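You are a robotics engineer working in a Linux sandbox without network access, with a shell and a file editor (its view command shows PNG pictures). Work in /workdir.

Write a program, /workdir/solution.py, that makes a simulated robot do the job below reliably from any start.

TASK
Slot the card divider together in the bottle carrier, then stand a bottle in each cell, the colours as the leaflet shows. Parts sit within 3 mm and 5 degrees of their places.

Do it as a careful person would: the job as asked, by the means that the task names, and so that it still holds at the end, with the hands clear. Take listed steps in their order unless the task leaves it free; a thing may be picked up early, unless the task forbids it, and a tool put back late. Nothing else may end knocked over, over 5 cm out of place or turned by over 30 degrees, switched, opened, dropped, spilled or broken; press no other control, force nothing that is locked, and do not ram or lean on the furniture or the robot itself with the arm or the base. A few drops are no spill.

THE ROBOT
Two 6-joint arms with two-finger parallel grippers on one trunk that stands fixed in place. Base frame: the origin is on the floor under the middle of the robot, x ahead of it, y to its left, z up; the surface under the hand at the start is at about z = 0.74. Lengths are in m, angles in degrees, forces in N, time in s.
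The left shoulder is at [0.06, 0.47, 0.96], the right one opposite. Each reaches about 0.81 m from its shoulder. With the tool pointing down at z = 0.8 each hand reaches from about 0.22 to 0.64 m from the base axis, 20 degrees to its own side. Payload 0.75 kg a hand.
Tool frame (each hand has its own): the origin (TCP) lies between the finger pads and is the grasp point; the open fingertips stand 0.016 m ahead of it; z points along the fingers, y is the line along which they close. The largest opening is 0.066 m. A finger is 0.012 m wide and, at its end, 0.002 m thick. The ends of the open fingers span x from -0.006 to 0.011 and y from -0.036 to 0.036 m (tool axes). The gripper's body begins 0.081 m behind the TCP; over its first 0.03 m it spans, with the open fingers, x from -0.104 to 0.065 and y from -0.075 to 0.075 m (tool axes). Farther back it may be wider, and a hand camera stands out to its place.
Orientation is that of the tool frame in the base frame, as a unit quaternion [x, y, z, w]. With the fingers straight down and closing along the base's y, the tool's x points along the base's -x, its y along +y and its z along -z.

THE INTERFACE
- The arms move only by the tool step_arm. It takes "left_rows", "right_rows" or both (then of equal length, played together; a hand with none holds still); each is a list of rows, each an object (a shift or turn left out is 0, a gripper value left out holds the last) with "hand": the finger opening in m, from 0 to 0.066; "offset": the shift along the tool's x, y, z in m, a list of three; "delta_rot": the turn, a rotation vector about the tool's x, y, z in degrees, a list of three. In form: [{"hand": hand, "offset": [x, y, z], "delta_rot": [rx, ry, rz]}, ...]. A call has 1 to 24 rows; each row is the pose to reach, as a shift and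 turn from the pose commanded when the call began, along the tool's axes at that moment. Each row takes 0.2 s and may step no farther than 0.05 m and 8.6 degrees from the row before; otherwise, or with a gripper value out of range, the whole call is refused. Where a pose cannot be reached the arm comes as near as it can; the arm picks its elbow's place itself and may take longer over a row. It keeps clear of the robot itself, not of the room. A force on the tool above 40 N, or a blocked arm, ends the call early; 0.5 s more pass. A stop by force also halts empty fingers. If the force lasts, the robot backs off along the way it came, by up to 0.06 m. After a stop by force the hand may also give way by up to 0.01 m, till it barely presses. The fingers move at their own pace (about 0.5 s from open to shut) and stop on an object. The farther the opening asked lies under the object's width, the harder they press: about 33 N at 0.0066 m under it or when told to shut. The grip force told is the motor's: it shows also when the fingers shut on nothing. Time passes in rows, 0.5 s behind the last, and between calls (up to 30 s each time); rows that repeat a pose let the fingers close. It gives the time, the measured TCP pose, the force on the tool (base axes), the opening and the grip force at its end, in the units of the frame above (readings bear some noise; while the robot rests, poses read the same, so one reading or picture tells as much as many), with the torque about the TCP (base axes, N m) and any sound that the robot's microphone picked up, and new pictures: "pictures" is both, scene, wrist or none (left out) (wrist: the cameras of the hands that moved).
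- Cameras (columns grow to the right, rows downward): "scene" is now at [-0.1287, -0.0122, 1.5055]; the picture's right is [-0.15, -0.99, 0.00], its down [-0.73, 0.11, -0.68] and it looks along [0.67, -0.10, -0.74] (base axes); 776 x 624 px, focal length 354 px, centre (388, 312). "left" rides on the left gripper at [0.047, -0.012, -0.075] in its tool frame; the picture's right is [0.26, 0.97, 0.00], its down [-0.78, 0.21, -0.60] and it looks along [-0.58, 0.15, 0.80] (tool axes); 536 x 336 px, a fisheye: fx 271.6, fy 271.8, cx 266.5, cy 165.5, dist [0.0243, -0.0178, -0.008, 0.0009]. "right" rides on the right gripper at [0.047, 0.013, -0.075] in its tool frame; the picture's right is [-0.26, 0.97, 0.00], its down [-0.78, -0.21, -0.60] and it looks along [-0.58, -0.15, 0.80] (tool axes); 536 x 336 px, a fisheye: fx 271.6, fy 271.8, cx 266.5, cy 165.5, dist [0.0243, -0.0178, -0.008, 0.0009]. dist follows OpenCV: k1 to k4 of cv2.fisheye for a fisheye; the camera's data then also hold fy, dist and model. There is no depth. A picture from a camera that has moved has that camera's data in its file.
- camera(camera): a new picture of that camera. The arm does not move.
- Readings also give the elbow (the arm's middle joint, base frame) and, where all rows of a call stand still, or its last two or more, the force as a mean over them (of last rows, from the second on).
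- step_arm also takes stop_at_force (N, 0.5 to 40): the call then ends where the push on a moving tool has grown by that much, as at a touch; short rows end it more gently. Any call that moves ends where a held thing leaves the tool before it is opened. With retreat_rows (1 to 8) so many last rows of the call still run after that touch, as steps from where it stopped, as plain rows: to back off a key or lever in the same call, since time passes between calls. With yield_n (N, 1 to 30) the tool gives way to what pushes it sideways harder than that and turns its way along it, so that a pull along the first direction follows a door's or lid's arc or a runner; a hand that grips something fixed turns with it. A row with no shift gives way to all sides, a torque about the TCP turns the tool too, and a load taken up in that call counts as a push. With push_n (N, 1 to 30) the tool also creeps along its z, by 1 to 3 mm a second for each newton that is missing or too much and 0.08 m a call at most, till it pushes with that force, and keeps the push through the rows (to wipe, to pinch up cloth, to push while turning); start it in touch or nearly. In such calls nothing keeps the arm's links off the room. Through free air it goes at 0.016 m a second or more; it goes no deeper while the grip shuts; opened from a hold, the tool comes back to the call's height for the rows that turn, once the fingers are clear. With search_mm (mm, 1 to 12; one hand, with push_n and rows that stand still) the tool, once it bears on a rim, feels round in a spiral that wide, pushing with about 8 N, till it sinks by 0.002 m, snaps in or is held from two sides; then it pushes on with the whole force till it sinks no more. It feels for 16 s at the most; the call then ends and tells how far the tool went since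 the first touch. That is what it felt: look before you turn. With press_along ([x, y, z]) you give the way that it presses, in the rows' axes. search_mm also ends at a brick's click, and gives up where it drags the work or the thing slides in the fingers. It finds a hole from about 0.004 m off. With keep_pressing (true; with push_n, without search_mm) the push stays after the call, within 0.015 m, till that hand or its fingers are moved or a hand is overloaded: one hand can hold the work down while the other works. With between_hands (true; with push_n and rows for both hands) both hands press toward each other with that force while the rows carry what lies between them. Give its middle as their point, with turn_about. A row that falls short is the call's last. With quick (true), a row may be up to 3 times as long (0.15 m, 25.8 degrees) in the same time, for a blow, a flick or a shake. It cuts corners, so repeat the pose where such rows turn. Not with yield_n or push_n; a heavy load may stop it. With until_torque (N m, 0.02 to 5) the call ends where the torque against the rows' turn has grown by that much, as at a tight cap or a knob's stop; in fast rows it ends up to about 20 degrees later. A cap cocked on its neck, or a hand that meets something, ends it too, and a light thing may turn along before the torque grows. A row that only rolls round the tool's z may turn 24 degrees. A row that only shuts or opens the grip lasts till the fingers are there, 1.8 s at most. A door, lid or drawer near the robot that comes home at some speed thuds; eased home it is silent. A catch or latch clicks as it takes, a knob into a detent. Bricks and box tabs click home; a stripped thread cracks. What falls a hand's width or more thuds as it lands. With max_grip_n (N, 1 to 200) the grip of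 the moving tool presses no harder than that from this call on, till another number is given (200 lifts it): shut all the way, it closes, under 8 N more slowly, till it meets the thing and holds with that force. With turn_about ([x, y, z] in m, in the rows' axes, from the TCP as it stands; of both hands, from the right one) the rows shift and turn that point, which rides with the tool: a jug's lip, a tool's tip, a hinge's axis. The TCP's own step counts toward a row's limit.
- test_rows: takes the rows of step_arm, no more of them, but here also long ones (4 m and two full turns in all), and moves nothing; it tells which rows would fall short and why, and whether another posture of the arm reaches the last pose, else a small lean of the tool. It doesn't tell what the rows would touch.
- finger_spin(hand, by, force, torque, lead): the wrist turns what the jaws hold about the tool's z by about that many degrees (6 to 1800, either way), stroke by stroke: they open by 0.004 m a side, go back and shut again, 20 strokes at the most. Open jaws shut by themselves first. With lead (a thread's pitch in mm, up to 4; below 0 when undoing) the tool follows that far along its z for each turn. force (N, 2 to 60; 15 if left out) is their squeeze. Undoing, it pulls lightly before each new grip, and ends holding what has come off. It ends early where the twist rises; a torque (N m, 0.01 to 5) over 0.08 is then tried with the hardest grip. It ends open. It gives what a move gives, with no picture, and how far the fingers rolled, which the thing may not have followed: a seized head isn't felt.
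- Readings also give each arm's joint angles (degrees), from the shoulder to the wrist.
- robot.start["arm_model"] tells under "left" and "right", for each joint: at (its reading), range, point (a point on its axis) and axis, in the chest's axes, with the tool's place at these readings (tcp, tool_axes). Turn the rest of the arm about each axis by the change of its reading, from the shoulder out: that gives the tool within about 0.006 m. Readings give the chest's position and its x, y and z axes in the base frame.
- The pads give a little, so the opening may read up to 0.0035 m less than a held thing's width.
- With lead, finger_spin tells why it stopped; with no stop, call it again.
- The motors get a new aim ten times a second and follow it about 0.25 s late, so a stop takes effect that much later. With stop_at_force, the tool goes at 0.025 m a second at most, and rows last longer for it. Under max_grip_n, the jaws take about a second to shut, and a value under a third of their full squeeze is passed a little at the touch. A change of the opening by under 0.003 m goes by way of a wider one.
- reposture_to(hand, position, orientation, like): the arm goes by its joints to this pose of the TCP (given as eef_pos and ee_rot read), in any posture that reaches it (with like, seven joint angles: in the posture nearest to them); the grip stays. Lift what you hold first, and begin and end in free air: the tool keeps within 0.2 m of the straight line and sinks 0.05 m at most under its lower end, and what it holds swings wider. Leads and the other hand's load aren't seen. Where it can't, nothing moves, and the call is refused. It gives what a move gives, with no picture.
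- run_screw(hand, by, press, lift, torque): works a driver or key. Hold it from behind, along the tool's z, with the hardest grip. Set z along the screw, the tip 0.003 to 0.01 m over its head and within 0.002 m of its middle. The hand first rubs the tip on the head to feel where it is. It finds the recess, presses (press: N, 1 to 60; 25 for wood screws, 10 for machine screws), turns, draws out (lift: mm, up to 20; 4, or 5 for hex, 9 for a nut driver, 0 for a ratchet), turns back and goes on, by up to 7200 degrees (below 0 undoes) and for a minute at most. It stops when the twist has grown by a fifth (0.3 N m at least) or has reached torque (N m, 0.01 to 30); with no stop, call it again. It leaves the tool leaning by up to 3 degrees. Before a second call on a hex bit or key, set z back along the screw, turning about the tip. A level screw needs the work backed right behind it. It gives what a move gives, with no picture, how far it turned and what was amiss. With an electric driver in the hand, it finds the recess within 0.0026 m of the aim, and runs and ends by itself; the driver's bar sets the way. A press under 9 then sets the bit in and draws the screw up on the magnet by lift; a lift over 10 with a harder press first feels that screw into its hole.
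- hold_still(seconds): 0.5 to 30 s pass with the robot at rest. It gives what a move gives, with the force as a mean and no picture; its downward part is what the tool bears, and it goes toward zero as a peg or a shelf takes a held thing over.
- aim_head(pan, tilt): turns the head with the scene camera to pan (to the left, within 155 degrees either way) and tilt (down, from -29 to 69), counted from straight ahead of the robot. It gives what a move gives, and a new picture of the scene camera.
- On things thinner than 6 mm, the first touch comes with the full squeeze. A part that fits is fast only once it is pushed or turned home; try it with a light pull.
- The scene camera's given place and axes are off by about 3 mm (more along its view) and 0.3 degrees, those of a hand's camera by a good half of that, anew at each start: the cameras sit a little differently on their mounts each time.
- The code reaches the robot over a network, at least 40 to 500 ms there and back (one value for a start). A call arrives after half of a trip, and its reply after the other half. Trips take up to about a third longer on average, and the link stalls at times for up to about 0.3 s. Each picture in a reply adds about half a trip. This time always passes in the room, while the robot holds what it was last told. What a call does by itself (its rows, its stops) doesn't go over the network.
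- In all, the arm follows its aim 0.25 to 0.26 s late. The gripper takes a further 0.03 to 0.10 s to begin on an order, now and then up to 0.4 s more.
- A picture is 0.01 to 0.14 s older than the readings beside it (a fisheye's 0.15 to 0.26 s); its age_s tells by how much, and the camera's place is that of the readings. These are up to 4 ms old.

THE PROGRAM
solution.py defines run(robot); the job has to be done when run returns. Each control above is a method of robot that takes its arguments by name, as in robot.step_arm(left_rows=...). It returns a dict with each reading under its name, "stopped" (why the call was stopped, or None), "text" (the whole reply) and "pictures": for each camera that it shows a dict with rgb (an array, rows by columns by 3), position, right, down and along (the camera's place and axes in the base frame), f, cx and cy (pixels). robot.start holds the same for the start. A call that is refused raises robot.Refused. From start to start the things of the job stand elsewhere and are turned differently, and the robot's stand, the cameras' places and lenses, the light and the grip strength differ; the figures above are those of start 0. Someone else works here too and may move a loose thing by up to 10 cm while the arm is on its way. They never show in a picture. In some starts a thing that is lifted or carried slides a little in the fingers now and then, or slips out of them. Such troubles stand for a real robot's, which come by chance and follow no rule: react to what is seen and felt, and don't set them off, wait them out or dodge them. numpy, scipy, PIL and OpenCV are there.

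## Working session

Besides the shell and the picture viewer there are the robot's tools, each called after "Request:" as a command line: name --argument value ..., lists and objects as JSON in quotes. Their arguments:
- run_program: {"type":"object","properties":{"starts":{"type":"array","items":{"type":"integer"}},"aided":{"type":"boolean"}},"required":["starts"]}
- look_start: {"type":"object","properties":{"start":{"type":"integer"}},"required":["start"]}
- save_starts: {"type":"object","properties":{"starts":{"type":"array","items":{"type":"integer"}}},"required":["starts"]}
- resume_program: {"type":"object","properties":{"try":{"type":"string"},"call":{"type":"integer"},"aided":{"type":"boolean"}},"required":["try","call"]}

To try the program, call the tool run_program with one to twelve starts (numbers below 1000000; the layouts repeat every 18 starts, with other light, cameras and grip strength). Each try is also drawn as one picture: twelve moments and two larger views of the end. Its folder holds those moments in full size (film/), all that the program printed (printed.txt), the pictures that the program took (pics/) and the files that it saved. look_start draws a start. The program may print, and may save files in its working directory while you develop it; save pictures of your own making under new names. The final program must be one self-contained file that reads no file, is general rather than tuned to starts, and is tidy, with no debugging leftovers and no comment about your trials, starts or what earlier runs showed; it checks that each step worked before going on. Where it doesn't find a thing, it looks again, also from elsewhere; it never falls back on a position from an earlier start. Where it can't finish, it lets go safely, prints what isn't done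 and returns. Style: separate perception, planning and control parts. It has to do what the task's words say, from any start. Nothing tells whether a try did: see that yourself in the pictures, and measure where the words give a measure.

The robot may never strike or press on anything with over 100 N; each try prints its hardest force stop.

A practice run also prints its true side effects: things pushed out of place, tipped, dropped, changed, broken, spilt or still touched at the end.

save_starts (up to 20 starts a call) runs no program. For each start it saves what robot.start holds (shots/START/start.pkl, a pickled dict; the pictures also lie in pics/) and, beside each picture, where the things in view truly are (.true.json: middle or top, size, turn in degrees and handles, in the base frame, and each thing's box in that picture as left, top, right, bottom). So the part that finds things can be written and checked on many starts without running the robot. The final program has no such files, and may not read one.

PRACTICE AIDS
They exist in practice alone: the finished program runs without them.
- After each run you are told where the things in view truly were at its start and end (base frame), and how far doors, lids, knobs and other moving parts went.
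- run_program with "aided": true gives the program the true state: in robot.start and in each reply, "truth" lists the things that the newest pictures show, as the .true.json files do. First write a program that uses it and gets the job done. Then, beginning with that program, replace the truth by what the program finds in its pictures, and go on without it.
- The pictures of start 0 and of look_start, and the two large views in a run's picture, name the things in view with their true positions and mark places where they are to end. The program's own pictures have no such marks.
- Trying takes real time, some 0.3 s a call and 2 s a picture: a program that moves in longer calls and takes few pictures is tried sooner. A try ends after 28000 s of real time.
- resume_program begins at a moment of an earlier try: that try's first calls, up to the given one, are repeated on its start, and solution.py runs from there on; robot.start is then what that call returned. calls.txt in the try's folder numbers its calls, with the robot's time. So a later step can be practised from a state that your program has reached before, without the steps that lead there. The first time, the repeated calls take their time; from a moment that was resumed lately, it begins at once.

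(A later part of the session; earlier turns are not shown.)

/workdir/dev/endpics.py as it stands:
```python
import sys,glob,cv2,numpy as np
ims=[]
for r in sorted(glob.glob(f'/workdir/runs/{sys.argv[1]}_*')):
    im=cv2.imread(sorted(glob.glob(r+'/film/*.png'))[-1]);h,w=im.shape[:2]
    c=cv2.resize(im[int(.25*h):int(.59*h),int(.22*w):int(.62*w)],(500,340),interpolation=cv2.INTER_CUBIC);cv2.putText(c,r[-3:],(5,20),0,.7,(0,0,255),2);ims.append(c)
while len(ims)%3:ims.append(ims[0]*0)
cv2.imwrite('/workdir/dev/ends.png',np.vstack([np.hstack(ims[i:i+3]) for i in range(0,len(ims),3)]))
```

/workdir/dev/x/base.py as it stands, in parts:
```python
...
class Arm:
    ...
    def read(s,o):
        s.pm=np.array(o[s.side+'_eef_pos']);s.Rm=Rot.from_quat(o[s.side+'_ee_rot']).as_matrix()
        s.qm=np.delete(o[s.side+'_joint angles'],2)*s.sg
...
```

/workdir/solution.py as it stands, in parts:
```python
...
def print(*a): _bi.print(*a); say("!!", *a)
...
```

Request:
run_program --starts '[320,330,331,332,333,334,335,336,337,338,339,340]' --aided true

```text
start 320: the program ran to its end; ended at 1196 s after 620 calls; force stops 0; side effects: none; picture: runs/032_start320/film.png
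truly, at the start (base frame, m): long divider strip middle [0.59, 0.38, 0.781], turned -90.0 degrees; short divider strip middle [0.45, 0.3, 0.781], turned 0.0 degrees; short divider strip middle [0.45, 0.37, 0.781], turned 0.0 degrees; short divider strip middle [0.45, 0.44, 0.781], turned 0.0 degrees; miniature bottle middle [0.337, -0.144, 0.809], turned -52.0 degrees; miniature bottle middle [0.451, -0.34, 0.809], turned 89.0 degrees; miniature bottle middle [0.306, 0.089, 0.809], turned 36.0 degrees; miniature bottle middle [0.519, -0.109, 0.809], turned -94.0 degrees; miniature bottle middle [0.597, 0.024, 0.809], turned -89.0 degrees; miniature bottle middle [0.246, -0.223, 0.809], turned 91.0 degrees; miniature bottle middle [0.684, -0.221, 0.809], turned 92.0 degrees; miniature bottle middle [0.583, -0.219, 0.809], turned -16.0 degrees; bottle carrier middle [0.465, 0.1, 0.769], turned -90.0 degrees
truly, at the end (base frame, m): long divider strip middle [0.467, 0.099, 0.787], turned -90.0 degrees; short divider strip middle [0.467, 0.098, 0.787], turned 0.0 degrees; short divider strip middle [0.467, 0.048, 0.787], turned -180.0 degrees; short divider strip middle [0.467, 0.148, 0.787], turned -179.0 degrees; miniature bottle middle [0.441, 0.172, 0.815], turned -42.0 degrees; miniature bottle middle [0.493, 0.024, 0.815], turned 57.0 degrees; miniature bottle middle [0.442, 0.123, 0.815], turned 37.0 degrees; miniature bottle middle [0.491, 0.073, 0.815], turned -37.0 degrees; miniature bottle middle [0.491, 0.124, 0.815], turned -119.0 degrees; miniature bottle middle [0.443, 0.074, 0.815], turned 150.0 degrees; miniature bottle middle [0.443, 0.023, 0.815], turned 122.0 degrees; miniature bottle middle [0.492, 0.175, 0.815], turned 55.0 degrees
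Trouble: the right arm stopped: stopped in row 11 (right hand): the held thing left the tool; the commanded pose is now the measured one.
Trouble: the right arm stopped: stopped in row 9 (right hand): the held thing left the tool; the commanded pose is now the measured one.
Done: the divider and all bottles are in place.

start 330: the program ran to its end; ended at 962 s after 564 calls; force stops 0; side effects: none; picture: runs/032_start330/film.png
truly, at the start (base frame, m): long divider strip middle [0.69, 0.28, 0.781], turned -90.0 degrees; short divider strip middle [0.55, 0.2, 0.781], turned 0.0 degrees; short divider strip middle [0.55, 0.27, 0.781], turned 0.0 degrees; short divider strip middle [0.55, 0.34, 0.781], turned 0.0 degrees; miniature bottle middle [0.556, -0.206, 0.809], turned -174.0 degrees; miniature bottle middle [0.616, -0.328, 0.809], turned -87.0 degrees; miniature bottle middle [0.671, -0.222, 0.809], turned -26.0 degrees; miniature bottle middle [0.436, -0.442, 0.809], turned 102.0 degrees; miniature bottle middle [0.511, -0.284, 0.809], turned 70.0 degrees; miniature bottle middle [0.615, -0.418, 0.809], turned 66.0 degrees; miniature bottle middle [0.4, -0.188, 0.809], turned 161.0 degrees; miniature bottle middle [0.485, 0.152, 0.809], turned -35.0 degrees; bottle carrier middle [0.565, 0.0, 0.769], turned -90.0 degrees
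truly, at the end (base frame, m): long divider strip middle [0.566, 0.0, 0.787], turned -90.0 degrees; short divider strip middle [0.566, 0.05, 0.787], turned 0.0 degrees; short divider strip middle [0.566, 0.0, 0.787], turned 0.0 degrees; short divider strip middle [0.566, -0.05, 0.787], turned -180.0 degrees; miniature bottle middle [0.54, 0.073, 0.815], turned -55.0 degrees; miniature bottle middle [0.59, -0.073, 0.815], turned -98.0 degrees; miniature bottle middle [0.541, 0.026, 0.815], turned 14.0 degrees; miniature bottle middle [0.591, -0.025, 0.815], turned 92.0 degrees; miniature bottle middle [0.59, 0.025, 0.815], turned 42.0 degrees; miniature bottle middle [0.541, -0.026, 0.815], turned 75.0 degrees; miniature bottle middle [0.541, -0.074, 0.815], turned 121.0 degrees; miniature bottle middle [0.59, 0.076, 0.815], turned -16.0 degrees
Done: the divider and all bottles are in place.

start 331: the program ran to its end; ended at 965 s after 563 calls; force stops 0; side effects: none; picture: runs/032_start331/film.png
truly, at the start (base frame, m): long divider strip middle [0.64, 0.23, 0.781], turned -90.0 degrees; short divider strip middle [0.5, 0.15, 0.781], turned 0.0 degrees; short divider strip middle [0.5, 0.22, 0.781], turned 0.0 degrees; short divider strip middle [0.5, 0.29, 0.781], turned 0.0 degrees; miniature bottle middle [0.249, -0.348, 0.809], turned -130.0 degrees; miniature bottle middle [0.572, -0.562, 0.809], turned 137.0 degrees; miniature bottle middle [0.324, -0.54, 0.809], turned 123.0 degrees; miniature bottle middle [0.626, -0.171, 0.809], turned -13.0 degrees; miniature bottle middle [0.391, -0.132, 0.809], turned -117.0 degrees; miniature bottle middle [0.595, -0.369, 0.809], turned -168.0 degrees; miniature bottle middle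 [0.448, -0.258, 0.809], turned 130.0 degrees; miniature bottle middle [0.305, -0.227, 0.809], turned -77.0 degrees; bottle carrier middle [0.515, -0.05, 0.769], turned -90.0 degrees
truly, at the end (base frame, m): long divider strip middle [0.516, -0.05, 0.787], turned -90.0 degrees; short divider strip middle [0.516, -0.051, 0.787], turned 180.0 degrees; short divider strip middle [0.517, -0.1, 0.787], turned 180.0 degrees; short divider strip middle [0.516, 0.0, 0.787], turned 0.0 degrees; miniature bottle middle [0.491, 0.026, 0.815], turned -90.0 degrees; miniature bottle middle [0.541, -0.125, 0.815], turned 168.0 degrees; miniature bottle middle [0.542, -0.075, 0.815], turned 144.0 degrees; miniature bottle middle [0.491, -0.024, 0.815], turned 11.0 degrees; miniature bottle middle [0.541, -0.024, 0.815], turned -84.0 degrees; miniature bottle middle [0.491, -0.076, 0.815], turned -158.0 degrees; miniature bottle middle [0.49, -0.126, 0.815], turned 112.0 degrees; miniature bottle middle [0.541, 0.026, 0.815], turned -27.0 degrees
Done: the divider and all bottles are in place.

start 332: the program ran to its end; ended at 1091 s after 594 calls; force stops 0; side effects: none; picture: runs/032_start332/film.png
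truly, at the start (base frame, m): long divider strip middle [0.59, 0.18, 0.781], turned -90.0 degrees; short divider strip middle [0.45, 0.1, 0.781], turned 0.0 degrees; short divider strip middle [0.45, 0.17, 0.781], turned 0.0 degrees; short divider strip middle [0.45, 0.24, 0.781], turned 0.0 degrees; miniature bottle middle [0.285, -0.098, 0.809], turned 90.0 degrees; miniature bottle middle [0.357, -0.344, 0.809], turned -5.0 degrees; miniature bottle middle [0.553, -0.518, 0.809], turned 11.0 degrees; miniature bottle middle [0.587, -0.321, 0.809], turned -165.0 degrees; miniature bottle middle [0.591, -0.237, 0.809], turned 85.0 degrees; miniature bottle middle [0.462, -0.426, 0.809], turned -119.0 degrees; miniature bottle middle [0.713, -0.407, 0.809], turned -46.0 degrees; miniature bottle middle [0.354, 0.022, 0.809], turned 102.0 degrees; bottle carrier middle [0.465, -0.1, 0.769], turned -90.0 degrees; leaflet middle [0.776, -0.142, 0.873], turned -89.0 degrees
truly, at the end (base frame, m): long divider strip middle [0.467, -0.1, 0.787], turned -90.0 degrees; short divider strip middle [0.466, -0.051, 0.787], turned 0.0 degrees; short divider strip middle [0.466, -0.101, 0.787], turned -179.0 degrees; short divider strip middle [0.466, -0.151, 0.787], turned -180.0 degrees; miniature bottle middle [0.492, -0.175, 0.815], turned 60.0 degrees; miniature bottle middle [0.44, -0.024, 0.815], turned 36.0 degrees; miniature bottle middle [0.491, -0.125, 0.815], turned 54.0 degrees; miniature bottle middle [0.441, -0.077, 0.815], turned -137.0 degrees; miniature bottle middle [0.491, -0.075, 0.815], turned 105.0 degrees; miniature bottle middle [0.441, -0.126, 0.815], turned -109.0 degrees; miniature bottle middle [0.492, -0.025, 0.815], turned -35.0 degrees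; miniature bottle middle [0.442, -0.175, 0.815], turned 30.0 degrees
Done: the divider and all bottles are in place.

start 333: the program ran to its end; ended at 930 s after 543 calls; force stops 0; side effects: none; picture: runs/032_start333/film.png
truly, at the start (base frame, m): long divider strip middle [0.59, 0.38, 0.781], turned -90.0 degrees; short divider strip middle [0.45, 0.3, 0.781], turned 0.0 degrees; short divider strip middle [0.45, 0.37, 0.781], turned 0.0 degrees; short divider strip middle [0.45, 0.44, 0.781], turned 0.0 degrees; miniature bottle middle [0.243, -0.149, 0.809], turned 91.0 degrees; miniature bottle middle [0.332, 0.09, 0.809], turned -131.0 degrees; miniature bottle middle [0.711, -0.323, 0.809], turned -35.0 degrees; miniature bottle middle [0.59, -0.088, 0.809], turned -14.0 degrees; miniature bottle middle [0.543, -0.153, 0.809], turned 178.0 degrees; miniature bottle middle [0.498, -0.399, 0.809], turned -157.0 degrees; miniature bottle middle [0.234, -0.062, 0.809], turned 81.0 degrees; miniature bottle middle [0.682, -0.142, 0.809], turned -118.0 degrees; bottle carrier middle [0.465, 0.1, 0.769], turned -90.0 degrees
truly, at the end (base frame, m): long divider strip middle [0.466, 0.099, 0.787], turned -90.0 degrees; short divider strip middle [0.466, 0.099, 0.787], turned 0.0 degrees; short divider strip middle [0.466, 0.05, 0.787], turned 180.0 degrees; short divider strip middle [0.466, 0.149, 0.787], turned 180.0 degrees; miniature bottle middle [0.492, 0.024, 0.815], turned 141.0 degrees; miniature bottle middle [0.442, 0.173, 0.815], turned -111.0 degrees; miniature bottle middle [0.491, 0.075, 0.815], turned 14.0 degrees; miniature bottle middle [0.441, 0.124, 0.815], turned 25.0 degrees; miniature bottle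 middle [0.491, 0.125, 0.815], turned -102.0 degrees; miniature bottle middle [0.442, 0.075, 0.815], turned -78.0 degrees; miniature bottle middle [0.491, 0.175, 0.815], turned 114.0 degrees; miniature bottle middle [0.441, 0.025, 0.815], turned -109.0 degrees
Done: the divider and all bottles are in place.

start 334: the program ran to its end; ended at 1019 s after 528 calls; force stops 0; side effects: none; picture: runs/032_start334/film.png
truly, at the start (base frame, m): long divider strip middle [0.64, 0.23, 0.781], turned -90.0 degrees; short divider strip middle [0.5, 0.15, 0.781], turned 0.0 degrees; short divider strip middle [0.5, 0.22, 0.781], turned 0.0 degrees; short divider strip middle [0.5, 0.29, 0.781], turned 0.0 degrees; miniature bottle middle [0.549, -0.342, 0.809], turned -122.0 degrees; miniature bottle middle [0.638, -0.557, 0.809], turned 147.0 degrees; miniature bottle middle [0.397, -0.512, 0.809], turned -106.0 degrees; miniature bottle middle [0.642, -0.232, 0.809], turned 165.0 degrees; miniature bottle middle [0.686, -0.109, 0.809], turned 98.0 degrees; miniature bottle middle [0.508, -0.427, 0.809], turned 166.0 degrees; miniature bottle middle [0.382, -0.351, 0.809], turned -114.0 degrees; miniature bottle middle [0.426, -0.208, 0.809], turned 79.0 degrees; bottle carrier middle [0.515, -0.05, 0.769], turned -90.0 degrees
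truly, at the end (base frame, m): long divider strip middle [0.517, -0.05, 0.787], turned -89.0 degrees; short divider strip middle [0.516, -0.051, 0.787], turned 1.0 degrees; short divider strip middle [0.517, -0.101, 0.787], turned -179.0 degrees; short divider strip middle [0.516, -0.001, 0.787], turned 1.0 degrees; miniature bottle middle [0.489, 0.024, 0.815], turned -73.0 degrees; miniature bottle middle [0.541, -0.125, 0.815], turned -172.0 degrees; miniature bottle middle [0.541, -0.074, 0.815], turned -95.0 degrees; miniature bottle middle [0.491, -0.025, 0.815], turned -174.0 degrees; miniature bottle middle [0.54, -0.025, 0.815], turned 129.0 degrees; miniature bottle middle [0.491, -0.077, 0.815], turned 167.0 degrees; miniature bottle middle [0.493, -0.127, 0.815], turned -135.0 degrees; miniature bottle middle [0.541, 0.025, 0.815], turned 129.0 degrees
Done: the divider and all bottles are in place.

start 335: the program ran to its end; ended at 1034 s after 598 calls; force stops 0; side effects: none; picture: runs/032_start335/film.png
truly, at the start (base frame, m): long divider strip middle [0.59, 0.23, 0.781], turned -90.0 degrees; short divider strip middle [0.45, 0.15, 0.781], turned 0.0 degrees; short divider strip middle [0.45, 0.22, 0.781], turned 0.0 degrees; short divider strip middle [0.45, 0.29, 0.781], turned 0.0 degrees; miniature bottle middle [0.625, -0.108, 0.809], turned 23.0 degrees; miniature bottle middle [0.538, -0.373, 0.809], turned 23.0 degrees; miniature bottle middle [0.292, -0.325, 0.809], turned 51.0 degrees; miniature bottle middle [0.402, -0.296, 0.809], turned -82.0 degrees; miniature bottle middle [0.628, -0.335, 0.809], turned -32.0 degrees; miniature bottle middle [0.476, -0.507, 0.809], turned 175.0 degrees; miniature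 bottle middle [0.294, -0.13, 0.809], turned -30.0 degrees; miniature bottle middle [0.28, -0.023, 0.809], turned -99.0 degrees; bottle carrier middle [0.465, -0.05, 0.769], turned -90.0 degrees
truly, at the end (base frame, m): long divider strip middle [0.468, -0.05, 0.787], turned -90.0 degrees; short divider strip middle [0.467, -0.05, 0.787], turned 0.0 degrees; short divider strip middle [0.467, -0.099, 0.787], turned -180.0 degrees; short divider strip middle [0.467, 0.0, 0.787], turned -180.0 degrees; miniature bottle middle [0.44, 0.026, 0.815], turned 63.0 degrees; miniature bottle middle [0.491, -0.123, 0.815], turned 13.0 degrees; miniature bottle middle [0.492, -0.074, 0.815], turned 41.0 degrees; miniature bottle middle [0.442, -0.025, 0.815], turned -42.0 degrees; miniature bottle middle [0.492, -0.024, 0.815], turned 19.0 degrees; miniature bottle middle [0.443, -0.076, 0.815], turned -100.0 degrees; miniature bottle middle [0.443, -0.126, 0.815], turned -72.0 degrees; miniature bottle middle [0.492, 0.025, 0.815], turned -81.0 degrees
Trouble: the right arm stopped: stopped in row 9 (right hand): the held thing left the tool; the commanded pose is now the measured one.
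Done: the divider and all bottles are in place.

start 336: the program ran to its end; ended at 1009 s after 554 calls; force stops 0; side effects: none; picture: runs/032_start336/film.png
truly, at the start (base frame, m): long divider strip middle [0.59, 0.18, 0.781], turned -90.0 degrees; short divider strip middle [0.45, 0.1, 0.781], turned 0.0 degrees; short divider strip middle [0.45, 0.17, 0.781], turned 0.0 degrees; short divider strip middle [0.45, 0.24, 0.781], turned 0.0 degrees; miniature bottle middle [0.318, -0.138, 0.809], turned 109.0 degrees; miniature bottle middle [0.469, -0.487, 0.809], turned 38.0 degrees; miniature bottle middle [0.332, -0.494, 0.809], turned -61.0 degrees; miniature bottle middle [0.421, -0.262, 0.809], turned 146.0 degrees; miniature bottle middle [0.453, -0.374, 0.809], turned -11.0 degrees; miniature bottle middle [0.596, -0.232, 0.809], turned -65.0 degrees; miniature bottle middle [0.601, -0.402, 0.809], turned -141.0 degrees; miniature bottle middle [0.607, -0.038, 0.809], turned -108.0 degrees; bottle carrier middle [0.465, -0.1, 0.769], turned -90.0 degrees
truly, at the end (base frame, m): long divider strip middle [0.467, -0.1, 0.787], turned -89.0 degrees; short divider strip middle [0.467, -0.1, 0.787], turned -180.0 degrees; short divider strip middle [0.467, -0.15, 0.787], turned -180.0 degrees; short divider strip middle [0.467, -0.05, 0.787], turned 0.0 degrees; miniature bottle middle [0.44, -0.025, 0.815], turned 112.0 degrees; miniature bottle middle [0.491, -0.176, 0.815], turned 69.0 degrees; miniature bottle middle [0.491, -0.126, 0.815], turned -31.0 degrees; miniature bottle middle [0.443, -0.075, 0.815], turned 178.0 degrees; miniature bottle middle [0.443, -0.125, 0.815], turned 39.0 degrees; miniature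 bottle middle [0.492, -0.075, 0.815], turned -44.0 degrees; miniature bottle middle [0.443, -0.176, 0.815], turned -90.0 degrees; miniature bottle middle [0.492, -0.023, 0.815], turned -78.0 degrees
Done: the divider and all bottles are in place.

start 337: the program ran to its end; ended at 1322 s after 654 calls; force stops 0; side effects: none; picture: runs/032_start337/film.png
truly, at the start (base frame, m): long divider strip middle [0.64, 0.38, 0.781], turned -90.0 degrees; short divider strip middle [0.5, 0.3, 0.781], turned 0.0 degrees; short divider strip middle [0.5, 0.37, 0.781], turned 0.0 degrees; short divider strip middle [0.5, 0.44, 0.781], turned 0.0 degrees; miniature bottle middle [0.415, 0.101, 0.809], turned 143.0 degrees; miniature bottle middle [0.753, -0.214, 0.809], turned 56.0 degrees; miniature bottle middle [0.467, -0.29, 0.809], turned 3.0 degrees; miniature bottle middle [0.613, -0.043, 0.809], turned 114.0 degrees; miniature bottle middle [0.534, -0.143, 0.809], turned 64.0 degrees; miniature bottle middle [0.464, -0.377, 0.809], turned 108.0 degrees; miniature bottle middle [0.7, -0.385, 0.809], turned 142.0 degrees; miniature bottle middle [0.292, -0.185, 0.809], turned 18.0 degrees; bottle carrier middle [0.515, 0.1, 0.769], turned -90.0 degrees
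truly, at the end (base frame, m): long divider strip middle [0.516, 0.1, 0.787], turned -90.0 degrees; short divider strip middle [0.516, 0.1, 0.787], turned 0.0 degrees; short divider strip middle [0.517, 0.05, 0.787], turned 0.0 degrees; short divider strip middle [0.516, 0.15, 0.787], turned -180.0 degrees; miniature bottle middle [0.491, 0.175, 0.815], turned 159.0 degrees; miniature bottle middle [0.542, 0.025, 0.815], turned 96.0 degrees; miniature bottle middle [0.54, 0.074, 0.815], turned 84.0 degrees; miniature bottle middle [0.493, 0.124, 0.815], turned 115.0 degrees; miniature bottle middle [0.54, 0.125, 0.815], turned 81.0 degrees; miniature bottle middle [0.491, 0.076, 0.815], turned -162.0 degrees; miniature bottle middle [0.492, 0.025, 0.815], turned -167.0 degrees; miniature bottle middle [0.543, 0.174, 0.815], turned 25.0 degrees
Trouble: the left hand has no room at the right slot.
Trouble: no way to fill the right slot.
Done: the divider and all bottles are in place.

start 338: the program ran to its end; ended at 911 s after 549 calls; force stops 0; side effects: none; picture: runs/032_start338/film.png
truly, at the start (base frame, m): long divider strip middle [0.59, 0.38, 0.781], turned -90.0 degrees; short divider strip middle [0.45, 0.3, 0.781], turned 0.0 degrees; short divider strip middle [0.45, 0.37, 0.781], turned 0.0 degrees; short divider strip middle [0.45, 0.44, 0.781], turned 0.0 degrees; miniature bottle middle [0.337, -0.144, 0.809], turned -52.0 degrees; miniature bottle middle [0.451, -0.34, 0.809], turned 89.0 degrees; miniature bottle middle [0.306, 0.089, 0.809], turned 36.0 degrees; miniature bottle middle [0.519, -0.109, 0.809], turned -94.0 degrees; miniature bottle middle [0.597, 0.024, 0.809], turned -89.0 degrees; miniature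 bottle middle [0.246, -0.223, 0.809], turned 91.0 degrees; miniature bottle middle [0.684, -0.221, 0.809], turned 92.0 degrees; miniature bottle middle [0.583, -0.219, 0.809], turned -16.0 degrees
truly, at the end (base frame, m): long divider strip middle [0.466, 0.098, 0.787], turned -90.0 degrees; short divider strip middle [0.466, 0.098, 0.787], turned 0.0 degrees; short divider strip middle [0.467, 0.048, 0.787], turned 180.0 degrees; short divider strip middle [0.466, 0.148, 0.787], turned -180.0 degrees; miniature bottle middle [0.441, 0.172, 0.815], turned -43.0 degrees; miniature bottle middle [0.492, 0.022, 0.815], turned 79.0 degrees; miniature bottle middle [0.44, 0.123, 0.815], turned 35.0 degrees; miniature bottle middle [0.492, 0.074, 0.815], turned -114.0 degrees; miniature bottle middle [0.492, 0.123, 0.815], turned -119.0 degrees; miniature bottle middle [0.44, 0.074, 0.815], turned 151.0 degrees; miniature bottle middle [0.441, 0.022, 0.815], turned 123.0 degrees; miniature bottle middle [0.493, 0.172, 0.815], turned 104.0 degrees
Done: the divider and all bottles are in place.

start 339: the program ran to its end; ended at 1076 s after 548 calls; force stops 0; side effects: none; picture: runs/032_start339/film.png
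truly, at the start (base frame, m): long divider strip middle [0.69, 0.28, 0.781], turned -90.0 degrees; short divider strip middle [0.55, 0.2, 0.781], turned 0.0 degrees; short divider strip middle [0.55, 0.27, 0.781], turned 0.0 degrees; short divider strip middle [0.55, 0.34, 0.781], turned 0.0 degrees; miniature bottle middle [0.624, -0.464, 0.809], turned 99.0 degrees; miniature bottle middle [0.635, -0.232, 0.809], turned -171.0 degrees; miniature bottle middle [0.354, -0.246, 0.809], turned -6.0 degrees; miniature bottle middle [0.363, -0.348, 0.809], turned 115.0 degrees; miniature bottle middle [0.699, -0.051, 0.809], turned -17.0 degrees; miniature bottle middle [0.534, -0.223, 0.809], turned 54.0 degrees; miniature bottle middle [0.362, -0.114, 0.809], turned 116.0 degrees; miniature bottle middle [0.735, 0.127, 0.809], turned 161.0 degrees; bottle carrier middle [0.565, 0.0, 0.769], turned -90.0 degrees
truly, at the end (base frame, m): long divider strip middle [0.566, 0.0, 0.787], turned -90.0 degrees; short divider strip middle [0.566, 0.001, 0.787], turned 0.0 degrees; short divider strip middle [0.566, -0.049, 0.787], turned -180.0 degrees; short divider strip middle [0.565, 0.05, 0.787], turned 0.0 degrees; miniature bottle middle [0.59, -0.074, 0.815], turned 109.0 degrees; miniature bottle middle [0.541, 0.074, 0.815], turned -80.0 degrees; miniature bottle middle [0.541, 0.026, 0.815], turned 55.0 degrees; miniature bottle middle [0.591, -0.024, 0.815], turned 86.0 degrees; miniature bottle middle [0.589, 0.026, 0.815], turned 3.0 degrees; miniature bottle middle [0.54, -0.026, 0.815], turned 45.0 degrees; miniature bottle middle [0.591, 0.075, 0.815], turned 147.0 degrees; miniature bottle middle [0.541, -0.074, 0.815], turned 39.0 degrees
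Done: the divider and all bottles are in place.

start 340: the program ran to its end; ended at 909 s after 564 calls; force stops 0; side effects: none; picture: runs/032_start340/film.png
truly, at the start (base frame, m): long divider strip middle [0.59, 0.28, 0.781], turned -90.0 degrees; short divider strip middle [0.45, 0.2, 0.781], turned 0.0 degrees; short divider strip middle [0.45, 0.27, 0.781], turned 0.0 degrees; short divider strip middle [0.45, 0.34, 0.781], turned 0.0 degrees; miniature bottle middle [0.577, 0.08, 0.809], turned 77.0 degrees; miniature bottle middle [0.545, -0.503, 0.809], turned -25.0 degrees; miniature bottle middle [0.452, -0.551, 0.809], turned -74.0 degrees; miniature bottle middle [0.642, -0.195, 0.809], turned 69.0 degrees; miniature bottle middle [0.56, -0.253, 0.809], turned -34.0 degrees; miniature bottle middle [0.383, -0.254, 0.809], turned 126.0 degrees; miniature bottle middle [0.237, -0.274, 0.809], turned -14.0 degrees; miniature bottle middle [0.624, -0.065, 0.809], turned 20.0 degrees; bottle carrier middle [0.465, 0.0, 0.769], turned -90.0 degrees
truly, at the end (base frame, m): long divider strip middle [0.466, -0.002, 0.787], turned -89.0 degrees; short divider strip middle [0.466, -0.002, 0.787], turned 1.0 degrees; short divider strip middle [0.466, -0.052, 0.787], turned 0.0 degrees; short divider strip middle [0.466, 0.048, 0.787], turned -180.0 degrees; miniature bottle middle [0.439, 0.072, 0.815], turned 46.0 degrees; miniature bottle middle [0.491, -0.078, 0.815], turned 6.0 degrees; miniature bottle middle [0.491, -0.027, 0.815], turned -45.0 degrees; miniature bottle middle [0.441, 0.022, 0.815], turned 90.0 degrees; miniature bottle middle [0.491, 0.023, 0.815], turned 26.0 degrees; miniature bottle middle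 [0.441, -0.027, 0.815], turned 176.0 degrees; miniature bottle middle [0.441, -0.076, 0.815], turned 6.0 degrees; miniature bottle middle [0.491, 0.072, 0.815], turned 50.0 degrees
Done: the divider and all bottles are in place.
```

```bash
cd /workdir; grep -H ROOM runs/032_*/trace.txt | sed 's/runs.032_start//; s/.trace.txt//' | sort -k4 -g | head -14; echo; grep -H RETRIES runs/032_*/trace.txt | sed 's/runs.032_start//; s/.trace.txt//'; grep -E "PLAN|!!|ROOM" runs/032_start337/trace.txt | head -22 | cut -c1-150; python3 dev/endpics.py 032
```

```text
337:[172 384s] ROOM -0.3 short [-1.1 -0.1 -2.8  0.1 -2.6 -0.1]
338:[151 283s] ROOM 1.7 short [ -1.1   0.    1.6   0.  -10.9   0. ]
337:[276 594s] ROOM 2.0 short [-1.   0.  -0.7  0.1 -3.5 -0.1]
338:[110 214s] ROOM 6.0 short [ 0.5  0.1 -1.  -0.  -0.1  0.1]
320:[114 244s] ROOM 6.6 short [ 0.5  0.7 -1.3  0.4 -0.1 -0.1]
337:[236 523s] ROOM 7.3 short [-0.5  0.  -2.   0.1  1.2 -0.1]
320:[151 316s] ROOM 7.6 short [-0.   0.5 -1.4  0.1  0.5 -0.2]
334:[477 931s] ROOM 8.9 bottle [ 0.5  0.5 -0.4  1.8  0.3 -0. ]
336:[342 667s] ROOM 9.4 bottle [-0.5 -0.2 -5.5  0.6 -0.7 -0.1]
331:[511 887s] ROOM 9.5 bottle [ 0.6  0.7 -0.8 -0.1  0.6 -0. ]
335:[348 635s] ROOM 9.6 bottle [0.7 0.1 0.9 1.8 0.8 0. ]
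331:[125 252s] ROOM 9.9 short [ 0.1  1.1 -0.1 -0.1 -0.2 -0.2]
331:[338 620s] ROOM 10.0 bottle [ 0.6  0.7  0.1 -0.8  0.2 -0. ]
335:[543 952s] ROOM 10.7 bottle [-0.5 -0.   1.8  1.6 -0.5 -0. ]

334:[125 262s] RETRIES short 5 6
340:[120 219s] RETRIES short 5 29
[86 196s] PLAN 0.2s ('long strip', array([647.4, 384.2, 740. ]), 'long grooves', [('left', 35, 1.8)])
[97 230s] PLAN 0.1s ('long strip', array([635.7, 381.6, 903.1]), 'long grooves', [('left', 35, 0.5)])
[104 246s] ROOM 25.7 long [ 0.2 -0.3 -1.8 -0.1 -0.   0. ]
[117 266s] PLAN 0.3s ('short strip', array([507.1, 303.4, 740. ]), 'middle slot', [('left', 12, 3.7)])
[128 295s] PLAN 0.0s ('short strip', array([505.8, 303.2, 900.5]), 'middle slot', [('left', 12, 0.9)])
[137 317s] ROOM 11.3 short [-0.3 -0.  -1.4  0.   0.1  0. ]
[155 344s] PLAN 0.2s ('short strip', array([506. , 373.3, 740. ]), 'right slot', [('left', 20, 4.1)])
[165 366s] PLAN 0.1s ('short strip', array([506.7, 371.9, 900.6]), 'right slot', [('left', 20, 2.6)])
[172 384s] ROOM -0.3 short [-1.1 -0.1 -2.8  0.1 -2.6 -0.1]
[172 384s] !! Trouble: the left hand has no room at the right slot.
[175 390s] PLAN 0.2s None
[185 408s] !! Trouble: no way to fill the right slot.
[215 467s] PLAN 0.3s ('short strip', array([506.2, 377.2, 739.9]), 'right slot', [('left', 20, 3.9)])
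[225 502s] PLAN 0.1s ('short strip', array([502.4, 373.5, 900.4]), 'right slot', [('left', 20, 2.2)])
[236 523s] ROOM 7.3 short [-0.5  0.  -2.   0.1  1.2 -0.1]
[254 549s] PLAN 0.2s ('short strip', array([506.3, 444. , 740. ]), 'left slot', [('left', 20, 3.9)])
[265 575s] PLAN 0.1s ('short strip', array([507.4, 443.7, 898.5]), 'left slot', [('left', 20, 2.1)])
[276 594s] ROOM 2.0 short [-1.   0.  -0.7  0.1 -3.5 -0.1]
[294 621s] PLAN 6.8s ('amber bottle', array([ 539.3, -139.8,  740. ]), 'back cell 2', [('right', 35, 0.8), ('left', 35, 0.6)])
[303 647s] PLAN 2.7s ('amber bottle', array([ 539.2, -139.1,  899.9]), 'back cell 2', [('right', 35, 0.5), ('left', 35, 0.6)])
[313 666s] PLAN 3.6s ('amber bottle', array([360.8, -92.3, 740. ]), 'back cell 2', [('left', 35, 0.7)])
[324 698s] PLAN 0.2s ('amber bottle', array([360.4, -92.5, 900.2]), 'back cell 2', [('left', 35, 0.4)])
```

View /workdir/dev/ends.png

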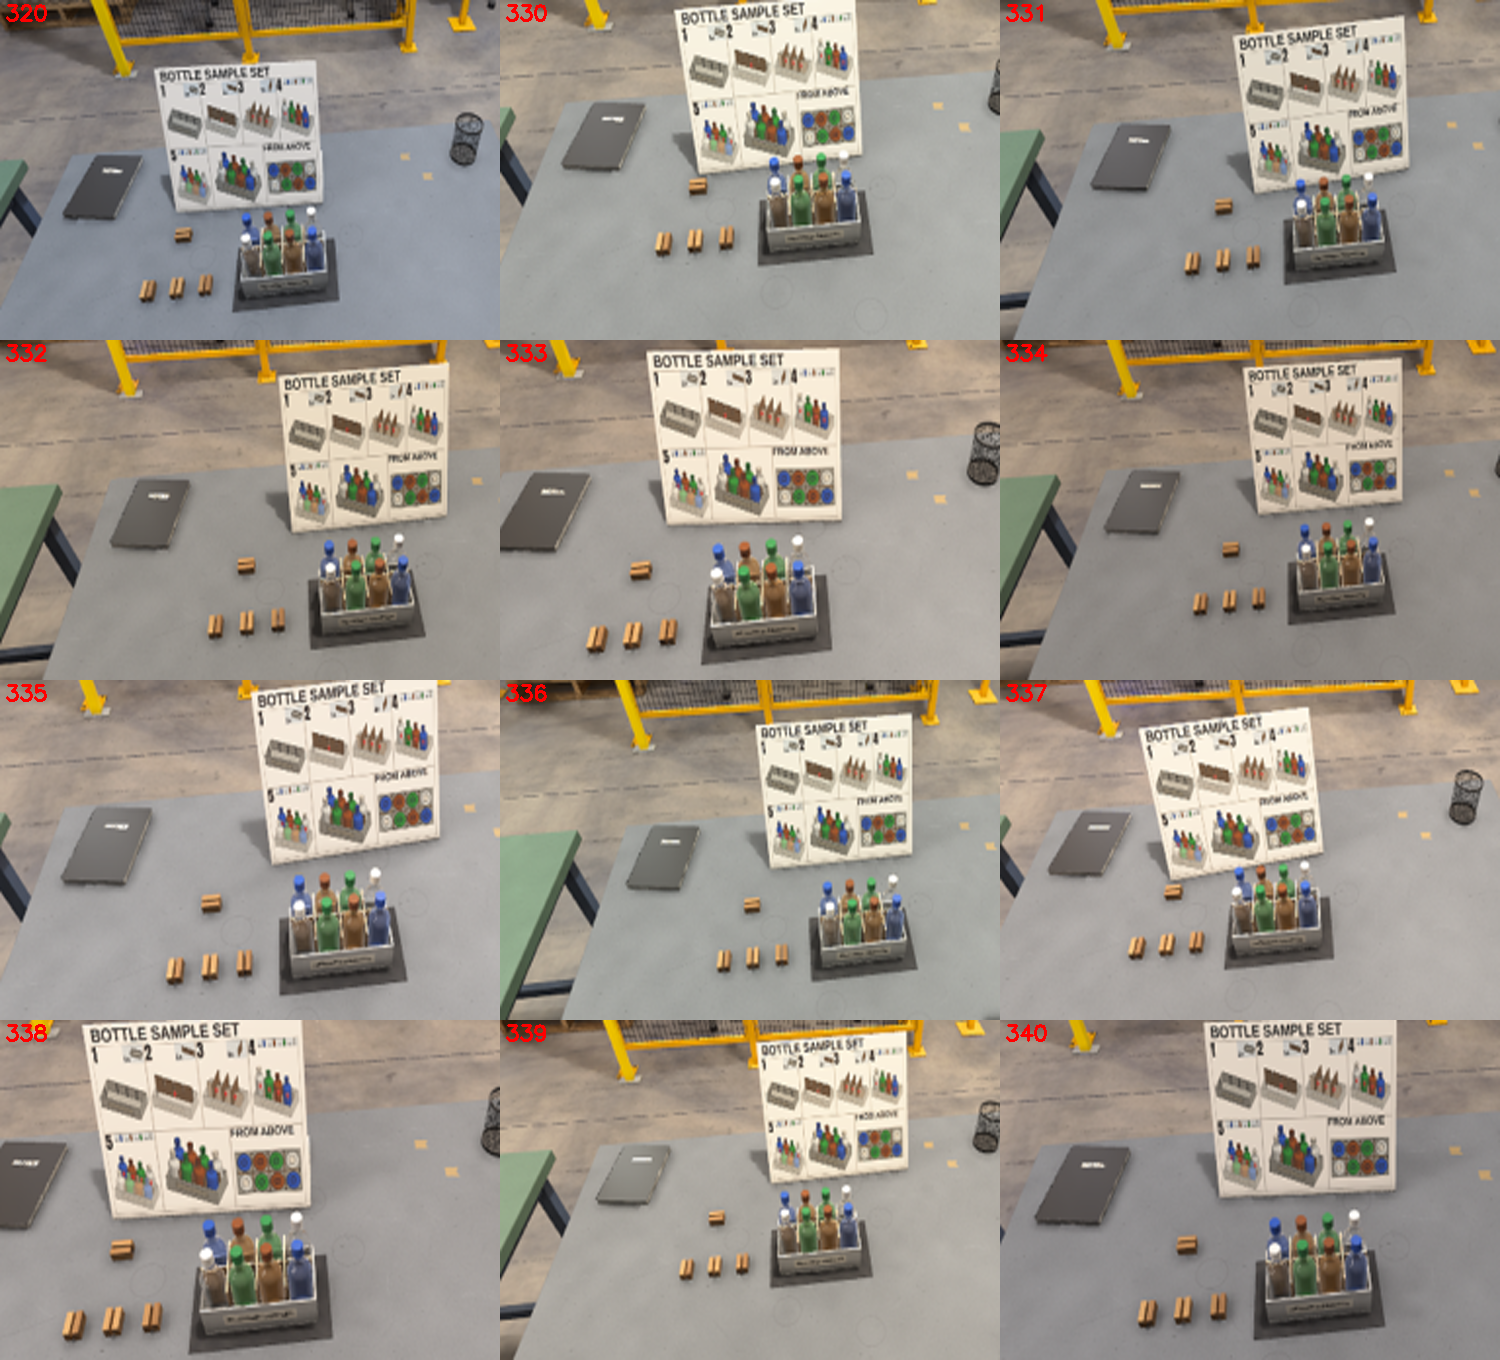

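```bash
cd /workdir && cp -r src /tmp/src_032 && dev/build.sh final && cp solution.py /tmp/final_032.py && python3 - <<'E'
import ast,re,collections
s=open('solution.py').read();t=ast.parse(s)
w=collections.Counter(re.findall(r'\w+',re.sub(r'""".*?"""|#.*?\n','\n',s,flags=re.S)))
for n in ast.walk(t):
    names=[]
    if isinstance(n,(ast.FunctionDef,ast.ClassDef)): names=[n.name]
    elif isinstance(n,ast.Name) and isinstance(n.ctx,ast.Store): names=[n.id]
    elif isinstance(n,ast.Attribute) and isinstance(n.ctx,ast.Store): names=[n.attr]
    elif isinstance(n,ast.alias): names=[n.asname or n.name]
    for x in names:
        if w[x]<2: print('unused',x,n.lineno)
    if isinstance(n,ast.FunctionDef):
        loads={m.id for m in ast.walk(n) if isinstance(m,ast.Name) and isinstance(m.ctx,ast.Load)}
        st={m.id for m in ast.walk(n) if isinstance(m,ast.Name) and isinstance(m.ctx,ast.Store)}|{a.arg for a in n.args.args}
        u=st-loads-{'_','self'}
        if u: print(n.name,u)
E
grep -n -i -E "truth|open\(|pickle|debug|trial|TODO|print\(" solution.py; sed -n '1,/^class Table/p' src/d_survey.py
```

```text
2359 solution.py
unused run 2356
2339:                print(f"Trouble: {error}.")
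2349:                print(f"Trouble: {error}.")
2351:            print("Not done: nothing sits in the " + ", ".join(place.name for place in self.table.open_places) + ".")
2353:            print("Done: the divider and all bottles are in place.")


# ======================================================================================================================
# Perception: finding the things and reading the leaflet
# ======================================================================================================================

GRID, VOXEL = 2 * MM, 5 * MM
LEAST_LIKENESS = {"bottle": 0.57, "long": 0.62, "short": 0.62}
LEAST_LIKENESS_DROPPED = {"bottle": 0.45, "long": 0.56, "short": 0.56}


def colour_votes(views, points, others):
    """How many sightings of the points show each of the bottles' colours."""
    seen = np.concatenate([np.zeros((0, 3))] + [at_pixels(view.colours, view.project(points[view.sees(points, others)]))
                                                for view in views])
    tinge = seen @ np.transpose([TINTS[colour] for colour in COLOURS[1:]]) / (seen.mean(1, keepdims=True) + 0.05)
    return np.bincount(np.c_[np.full(len(seen), 0.25), tinge].argmax(1), minlength=len(COLOURS))


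def cap_colour(views, bottle, others):
    """The colour of the cap's top and side. Since glare whitens a cap, white counts for less."""
    points = np.r_[ring(CAP_RADIUS / 2, BOTTLE_HEIGHT), ring(CAP_RADIUS / 2, BOTTLE_HEIGHT - 0.012)]
    votes = colour_votes(views, carry(bottle.pose, points), [other for other in others if other is not bottle])
    return COLOURS[(votes * [0.3, 1, 1, 1]).argmax()] if votes.any() else None


class Level:
    """The edges of several views laid on one level plane, in which the tops of standing things are matched."""

    def __init__(self, views, height, others):
        axes = [np.arange(low, high, GRID) for low, high in WORK_AREA.T]
        self.spots = np.stack(np.broadcast_arrays(axes[0][:, None], axes[1], height), -1)
        self.layers = []
        for view in views:
            sparse = self.spots[1::3, 1::3]
            seen = view.sees(sparse.reshape(-1, 3), others).reshape(sparse.shape[:2])
            seen = cv2.resize(np.float32(seen), self.spots.shape[1::-1])
            self.layers.append((view, np.float32(view.project(self.spots)), seen))

    def matches(self, model, turns, count):
        """Copies of the model where its top fits best, tried at so many turns within a half turn."""
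        corners, tint, _ = patches(model)[0]
        corners, slopes, cover = corners @ model.pose[:3, :3].T, 0, 0
        for view, pixels, seen in self.layers:
            from_above = cv2.remap(view.channels[CHANNELS.index(tint)], pixels, None, cv2.INTER_LINEAR)
            slope = np.array(np.gradient(from_above))
            slopes, cover = slopes + seen * slope / (np.hypot(*slope) + CONTRAST), cover + seen
        points, tangents = contour(corners, 10 * Z, 0.05 * GRID)
        if model.kind == "carrier":
            inner = contour(patches(model)[1][0], 10 * Z, 0.05 * GRID)
            points, tangents = np.r_[points, inner[0]], np.r_[tangents, -inner[1]]
        yaws, scores = np.arange(turns) * np.pi / turns, []
        for turn in rot(Z, yaws):
            cells, inward = np.rint(points @ turn.T / GRID).astype(int)[:, :2], np.cross(tangents, Z) @ turn.T
            half = np.abs(cells).max(0)
            kernels = np.zeros((*(2 * half + 1), 3), np.float32)
            np.add.at(kernels, tuple((cells + half).T), (inward + Z) / len(points))
            along_x, along_y, seen = (cv2.filter2D(image, -1, kernels[..., k], borderType=cv2.BORDER_CONSTANT)
                                      for k, image in enumerate((*slopes, cover)))
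            scores.append((along_x + along_y) / (seen + 0.5))
        best = np.max(scores, axis=0)
        peaks = np.argwhere(best == maximum_filter(best, 15))
        peaks = tuple(peaks[np.argsort(-best[tuple(peaks.T)])[:count]].T)
        moves = pose(self.spots[peaks] * [1, 1, 0], rot(Z, yaws[np.argmax([score[peaks] for score in scores], 0)]))
        return [replace(model, pose=move @ model.pose) for move in moves]


def nearest_views(views, spots, others, count=4):
    """The views that show one of the spots, as far as they are among the nearest."""
    spots = np.atleast_2d(spots)
    showing = [view for view in views if view.sees(spots, others).any()]
    return sorted(showing, key=lambda view: np.linalg.norm(view.eye - spots.mean(0)))[:count]


def likeness(views, thing, others):
    """How well the views agree that the thing is where its pose says, from 0 to 1."""
    if thing.kind == "bottle" and cap_colour(views, thing, others) != thing.colour:
        return 0.0
    if thing.colour == "clear":
        return support(views, thing, others)
    return (support(views, thing, others, 0) + support(views, thing, others, 1)) / 2


def refined(views, thing, others):
    """A copy of the thing, fitted to the views where it stands."""
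    twin = replace(thing)
    fit(views, [twin], [sliding(twin, 3 * MM, 2 * DEG * (twin.kind != "bottle"))], others)
    return twin


def confirm(views, scene, candidates, others):
    """The candidates that both the hands' views and the scene view bear out, fitted, the best founded first."""
    rated = []
    for thing in candidates:
        ridge = thing.top + np.outer([-0.4, 0, 0.4], thing.pose[:3, 0]) * SIZE[thing.kind][0] * (thing.kind in STRIPS)
        near = nearest_views(views, ridge, others)
        if not near:
            continue
        thing = refined(near, thing, others)
        rating = likeness(near, thing, others)
        if scene.sees(ridge, others).any():
            rating = (rating + likeness([scene], refined([scene], thing, others), others)) / 2
        else:
            rating *= 0.85 * (len(near) > 1)
        rated.append(((rating - LEAST_LIKENESS[thing.kind]) * SIZE[thing.kind][0], thing))
    return [thing for merit, thing in sorted(rated, key=lambda pair: -pair[0]) if merit > 0]


def apart(candidates, distance):
    """The candidates without those that stand within the distance of an earlier one."""
    kept = []
    for thing in candidates:
        if all(flat_distance(thing.pose, other.pose) > distance for other in kept):
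            kept.append(thing)
    return kept


def find_carrier(views):
    """The carrier, its x axis toward the robot's right, or None."""
    model = Thing("carrier", on_table(0, 0, height=SIZE["mat"][2]))
    carrier = max((refined(views, guess, []) for guess in Level(views, model.top[2], []).matches(model, 60, 4)),
                  key=lambda guess: likeness(views, guess, []))
    if carrier.pose[1, 0] > 0:
        carrier.pose = carrier.pose @ HALF_TURN
    return carrier if likeness(views, carrier, []) > LEAST_SUPPORT else None


def find_mat(views, carrier):
    mat = Thing("mat", shifted(carrier.pose, -Z * SIZE["mat"][2]))
    fit(views, [mat], [sliding(mat, 0.015, 4 * DEG)], [carrier])
    return mat if support(views, mat, [carrier]) > 0.5 else None


def has_room(thing, others, doubt=8 * MM, share=1.0):
    """Whether the thing, or that share of it, could be where its pose says without reaching into one of the others."""
    balls = np.r_[load_balls(thing.kind, thing.pose), [[*thing.top, 0.01]]]
    room = Room([other for other in others if other.kind not in ("mat", "stand")], level=0)
    return np.mean(room.clearance(balls[:, None, :3], balls[:, 3:] - doubt) > 0) >= share


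def find_standing(views, scene, wanted, others):
    """The parts that stand on the table; of strips no more than `wanted` counts of each kind."""
    level = Level(views, TABLE + STRIP_HEIGHT, others)
    strips = [strip for kind, turns in (("long", 60), ("short", 36)) if wanted[kind]
              for strip in level.matches(Thing(kind, on_table(0, 0)), turns, 7 + 3 * wanted[kind])]
    found = []
    for strip in confirm(views, scene, [strip for strip in strips if has_room(strip, others)], others):
        if has_room(strip, found) and [other.kind for other in found].count(strip.kind) < wanted[strip.kind]:
            found.append(strip)
    level = Level(views, TABLE + BOTTLE_HEIGHT, others + found)
    for colour in reversed(COLOURS):
        bottles = level.matches(Thing("bottle", on_table(0, 0), colour), 1, 10)
        bottles = [bottle for bottle in bottles if has_room(bottle, others + found) and not overlaps(bottle, others)]
        found += apart(confirm(views, scene, bottles, others + found), 0.04)
    return found


def loose_play(part, shift, turn):
    """Play of a loose part; a strip that has dropped may rest on something at any slant."""
    if part.kind == "bottle":
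        return play_in(pose(part.middle), [part], [shift, shift, MM * part.lies], [0, 0, turn * part.lies])
    if part.stands_on_table:
        return sliding(part, shift, turn)
    return play_in(pose(part.middle), [part], [shift] * 3, [2 * turn, 2 * turn, turn])


def lying_bottles(views, colour, others):
    """Bottles that lie in all directions from what may be a cap."""
    sunk = Thing("bottle", on_table(0, 0, height=BOTTLE_RADIUS - BOTTLE_HEIGHT), colour)
    about_cap = pose(rotation=rot(Z, np.arange(12) * np.pi / 6) @ rot(X, np.pi / 2))
    return [Thing("bottle", T @ pose((CAP_HEIGHT / 2 - BOTTLE_HEIGHT) * Z), colour)
            for cap in Level(views, sunk.top[2], others).matches(sunk, 1, 12) for T in shifted(about_cap, cap.top)]


def card_volume(views, others):
    """The points over the table that show as brown from nearly wherever they are seen, and are in no known part."""
    (x0, y0), (x1, y1) = WORK_AREA
    points = np.mgrid[x0:x1:VOXEL, y0:y1:VOXEL, TABLE + MM:TABLE + 0.16:VOXEL].reshape(3, -1).T
    browns = [view.colours @ TINTS["brown"] > 0.2 * (view.colours.mean(2) + 0.05) for view in views]
    brown = np.array([at_pixels(image & view.lens.mask(view.opening), view.project(points))
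                      for view, image in zip(views, browns)])
    known = Room([other for other in others if other.kind not in ("carrier", "mat", "stand")], level=0)
    kept = brown.sum(0) >= 2
    kept[kept] = known.clearance(points[kept, None], 7 * MM) > 0
    points, brown = points[kept], brown[:, kept]
    seen = np.array([view.sees(points, others) for view in views])
    unsure = np.array([at_pixels(view.washed_out, view.project(points)) for view in views])
    return points[(seen & brown).sum(0) >= np.maximum(4 * (seen & ~brown & ~unsure).sum(0), 2)]


def dropped_strips(views, kind, others):
    """Strips that fit into the volume of card at any slant, each with its slots all ways round."""
    points, random = card_volume(views, others), np.random.default_rng(0)
    if not len(points):
        return []
    volume, face = KDTree(points), np.mgrid[-1:1:7j, 0:1, -1:1:4j].reshape(3, -1).T * (SIZE[kind] / 2 - 3 * MM)

    def outside(twists):
        turns = Rotation.from_rotvec(twists[..., 3:].reshape(-1, 3)).as_matrix()
        spots = twists[..., :3].reshape(-1, 1, 3) + face @ np.swapaxes(turns, 1, 2)
        distances = volume.query(spots, distance_upper_bound=3 * VOXEL)[0]
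        return np.minimum(distances, 3 * VOXEL).mean(1).reshape(twists.shape[:-1])

    def best(twists, count, distance):
        twists, chosen = twists[np.argsort(outside(twists))], []
        while len(twists) and len(chosen) < count:
            chosen.append(twists[0])
            twists = twists[np.linalg.norm(twists[:, :2] - twists[0, :2], axis=1) > distance]
        return np.array(chosen)

    twists = best(np.c_[random.choice(points, 40000), Rotation.random(40000, random).as_rotvec()], 100, 0.01)
    for size in np.geomspace(1, 0.1, 20):
        steps = size * random.normal(size=(len(twists), 30, 6)) * np.repeat([0.012, 12 * DEG], 3)
        steps[:, 0] = 0
        twists += steps[np.arange(len(twists)), outside(twists[:, None] + steps).argmin(1)]
    ways = pose(rotation=rot(Y, np.arange(0, 360, 180 if kind == "long" else 90) * DEG)) @ pose(-STRIP_HEIGHT / 2 * Z)
    return [Thing(kind, twisted(way, twist, np.zeros(3))) for twist in best(twists, 10, 0.04) for way in ways]


def find_dropped(views, scene, kind, colour, others):
    """The part of this kind and colour that most plainly lies about, or None."""
    guesses = (lying_bottles([*views, scene], colour, others) if kind == "bottle"
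               else dropped_strips([*views, scene], kind, others))
    rating = Counter()
    for shift, turn, kept in ((8 * MM, 6 * DEG, 6), (4 * MM, 3 * DEG, 1)):
        rating.clear()
        for thing in guesses:
            near = nearest_views(views, thing.middle, others)
            fits_in = has_room(thing, others, 2 * shift) if kind == "bottle" else has_room(thing, others, share=0.6)
            if near and fits_in:
                fit([*near, scene], [thing], [loose_play(thing, shift, turn)], others)
                by_all = np.sqrt(support([*near, scene], thing, others, 0) * support([*near, scene], thing, others, 1))
                rating[thing] = min(by_all, 1.5 * support(near, thing, others))
        guesses = [thing for thing, _ in rating.most_common(kept)]
    found = [thing for thing in guesses if rating[thing] > LEAST_LIKENESS_DROPPED[kind]]
    return replace(found[0], fallen=found[0].lies) if found else None


def overlaps(thing, others):
    """Whether the middle of the thing lies in or right beside the ground plan of another."""
    return any((np.abs(carry(inverse(other.pose), thing.middle)[:2]) < SIZE[other.kind][:2] / 2 + 0.01).all()
               for other in others if other.kind not in ("mat", "stand"))


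def find_leaflet(views):
    guesses = [Thing("leaflet", on_table(x, y, -np.pi / 2, 0.008) @ pose(rotation=rot(X, -LEAFLET_LEAN)))
               for x in (0.62, 0.72, 0.82) for y in (-0.24, -0.08, 0.08, 0.24)]
    for shift, turn, kept in ((0.045, 8 * DEG, 3), (0.01, 3 * DEG, 1)):
        for leaflet in guesses:
            fit(views, [leaflet], [sliding(leaflet, shift, turn)])
        guesses = sorted(guesses, key=lambda leaflet: -likeness(views, leaflet, []))[:kept]
    return guesses[0] if likeness(views, guesses[0], []) > 0.5 else None


def read_leaflet(views, leaflet, others):
    """The colours of the cells, the front row first and each from the left; None unless all are plain to see."""
    views, colours = nearest_views(views, carry(leaflet.pose, PLAN_MIDDLE), others), []
    if not views or not locate(views, [leaflet], [sliding(leaflet, 5 * MM, DEG)], others, [leaflet]):
        return None
    for row, column in itertools.product((-0.5, 0.5), (-1.5, -0.5, 0.5, 1.5)):
        disc = PLAN_MIDDLE + (X * column + Z * row) * PLAN_PITCH + ring(0.27 * PLAN_PITCH, 0)[:, [0, 2, 1]]
        votes = colour_votes(views, carry(leaflet.pose, disc), others)
        if votes.max() < max(40, 0.7 * votes.sum()):
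            return None
        colours.append(COLOURS[votes.argmax()])
    return colours


def looks_bare(view, spot, others):
    """Whether the view shows nothing but the table round the spot."""
    points = carry(spot, np.r_[ring(0.015, 0)[::3], ring(0.03, 0)[::2], ring(0.045, 0)])
    seen = at_pixels(view.colours, view.project(points[view.sees(points, others)]))
    return len(seen) > 0.6 * len(points) and np.abs(seen - 1).max() < 0.3


@dataclass(eq=False)
class Place:
    """Where a part belongs, in the carrier's frame, and the part that sits there."""
    name: str
    kind: str
    offset: np.ndarray
    colour: str = ""
    part: Thing = None

    def takes(self, thing):
        return (thing.kind, thing.colour) == (self.kind, self.colour)


class Table:
```

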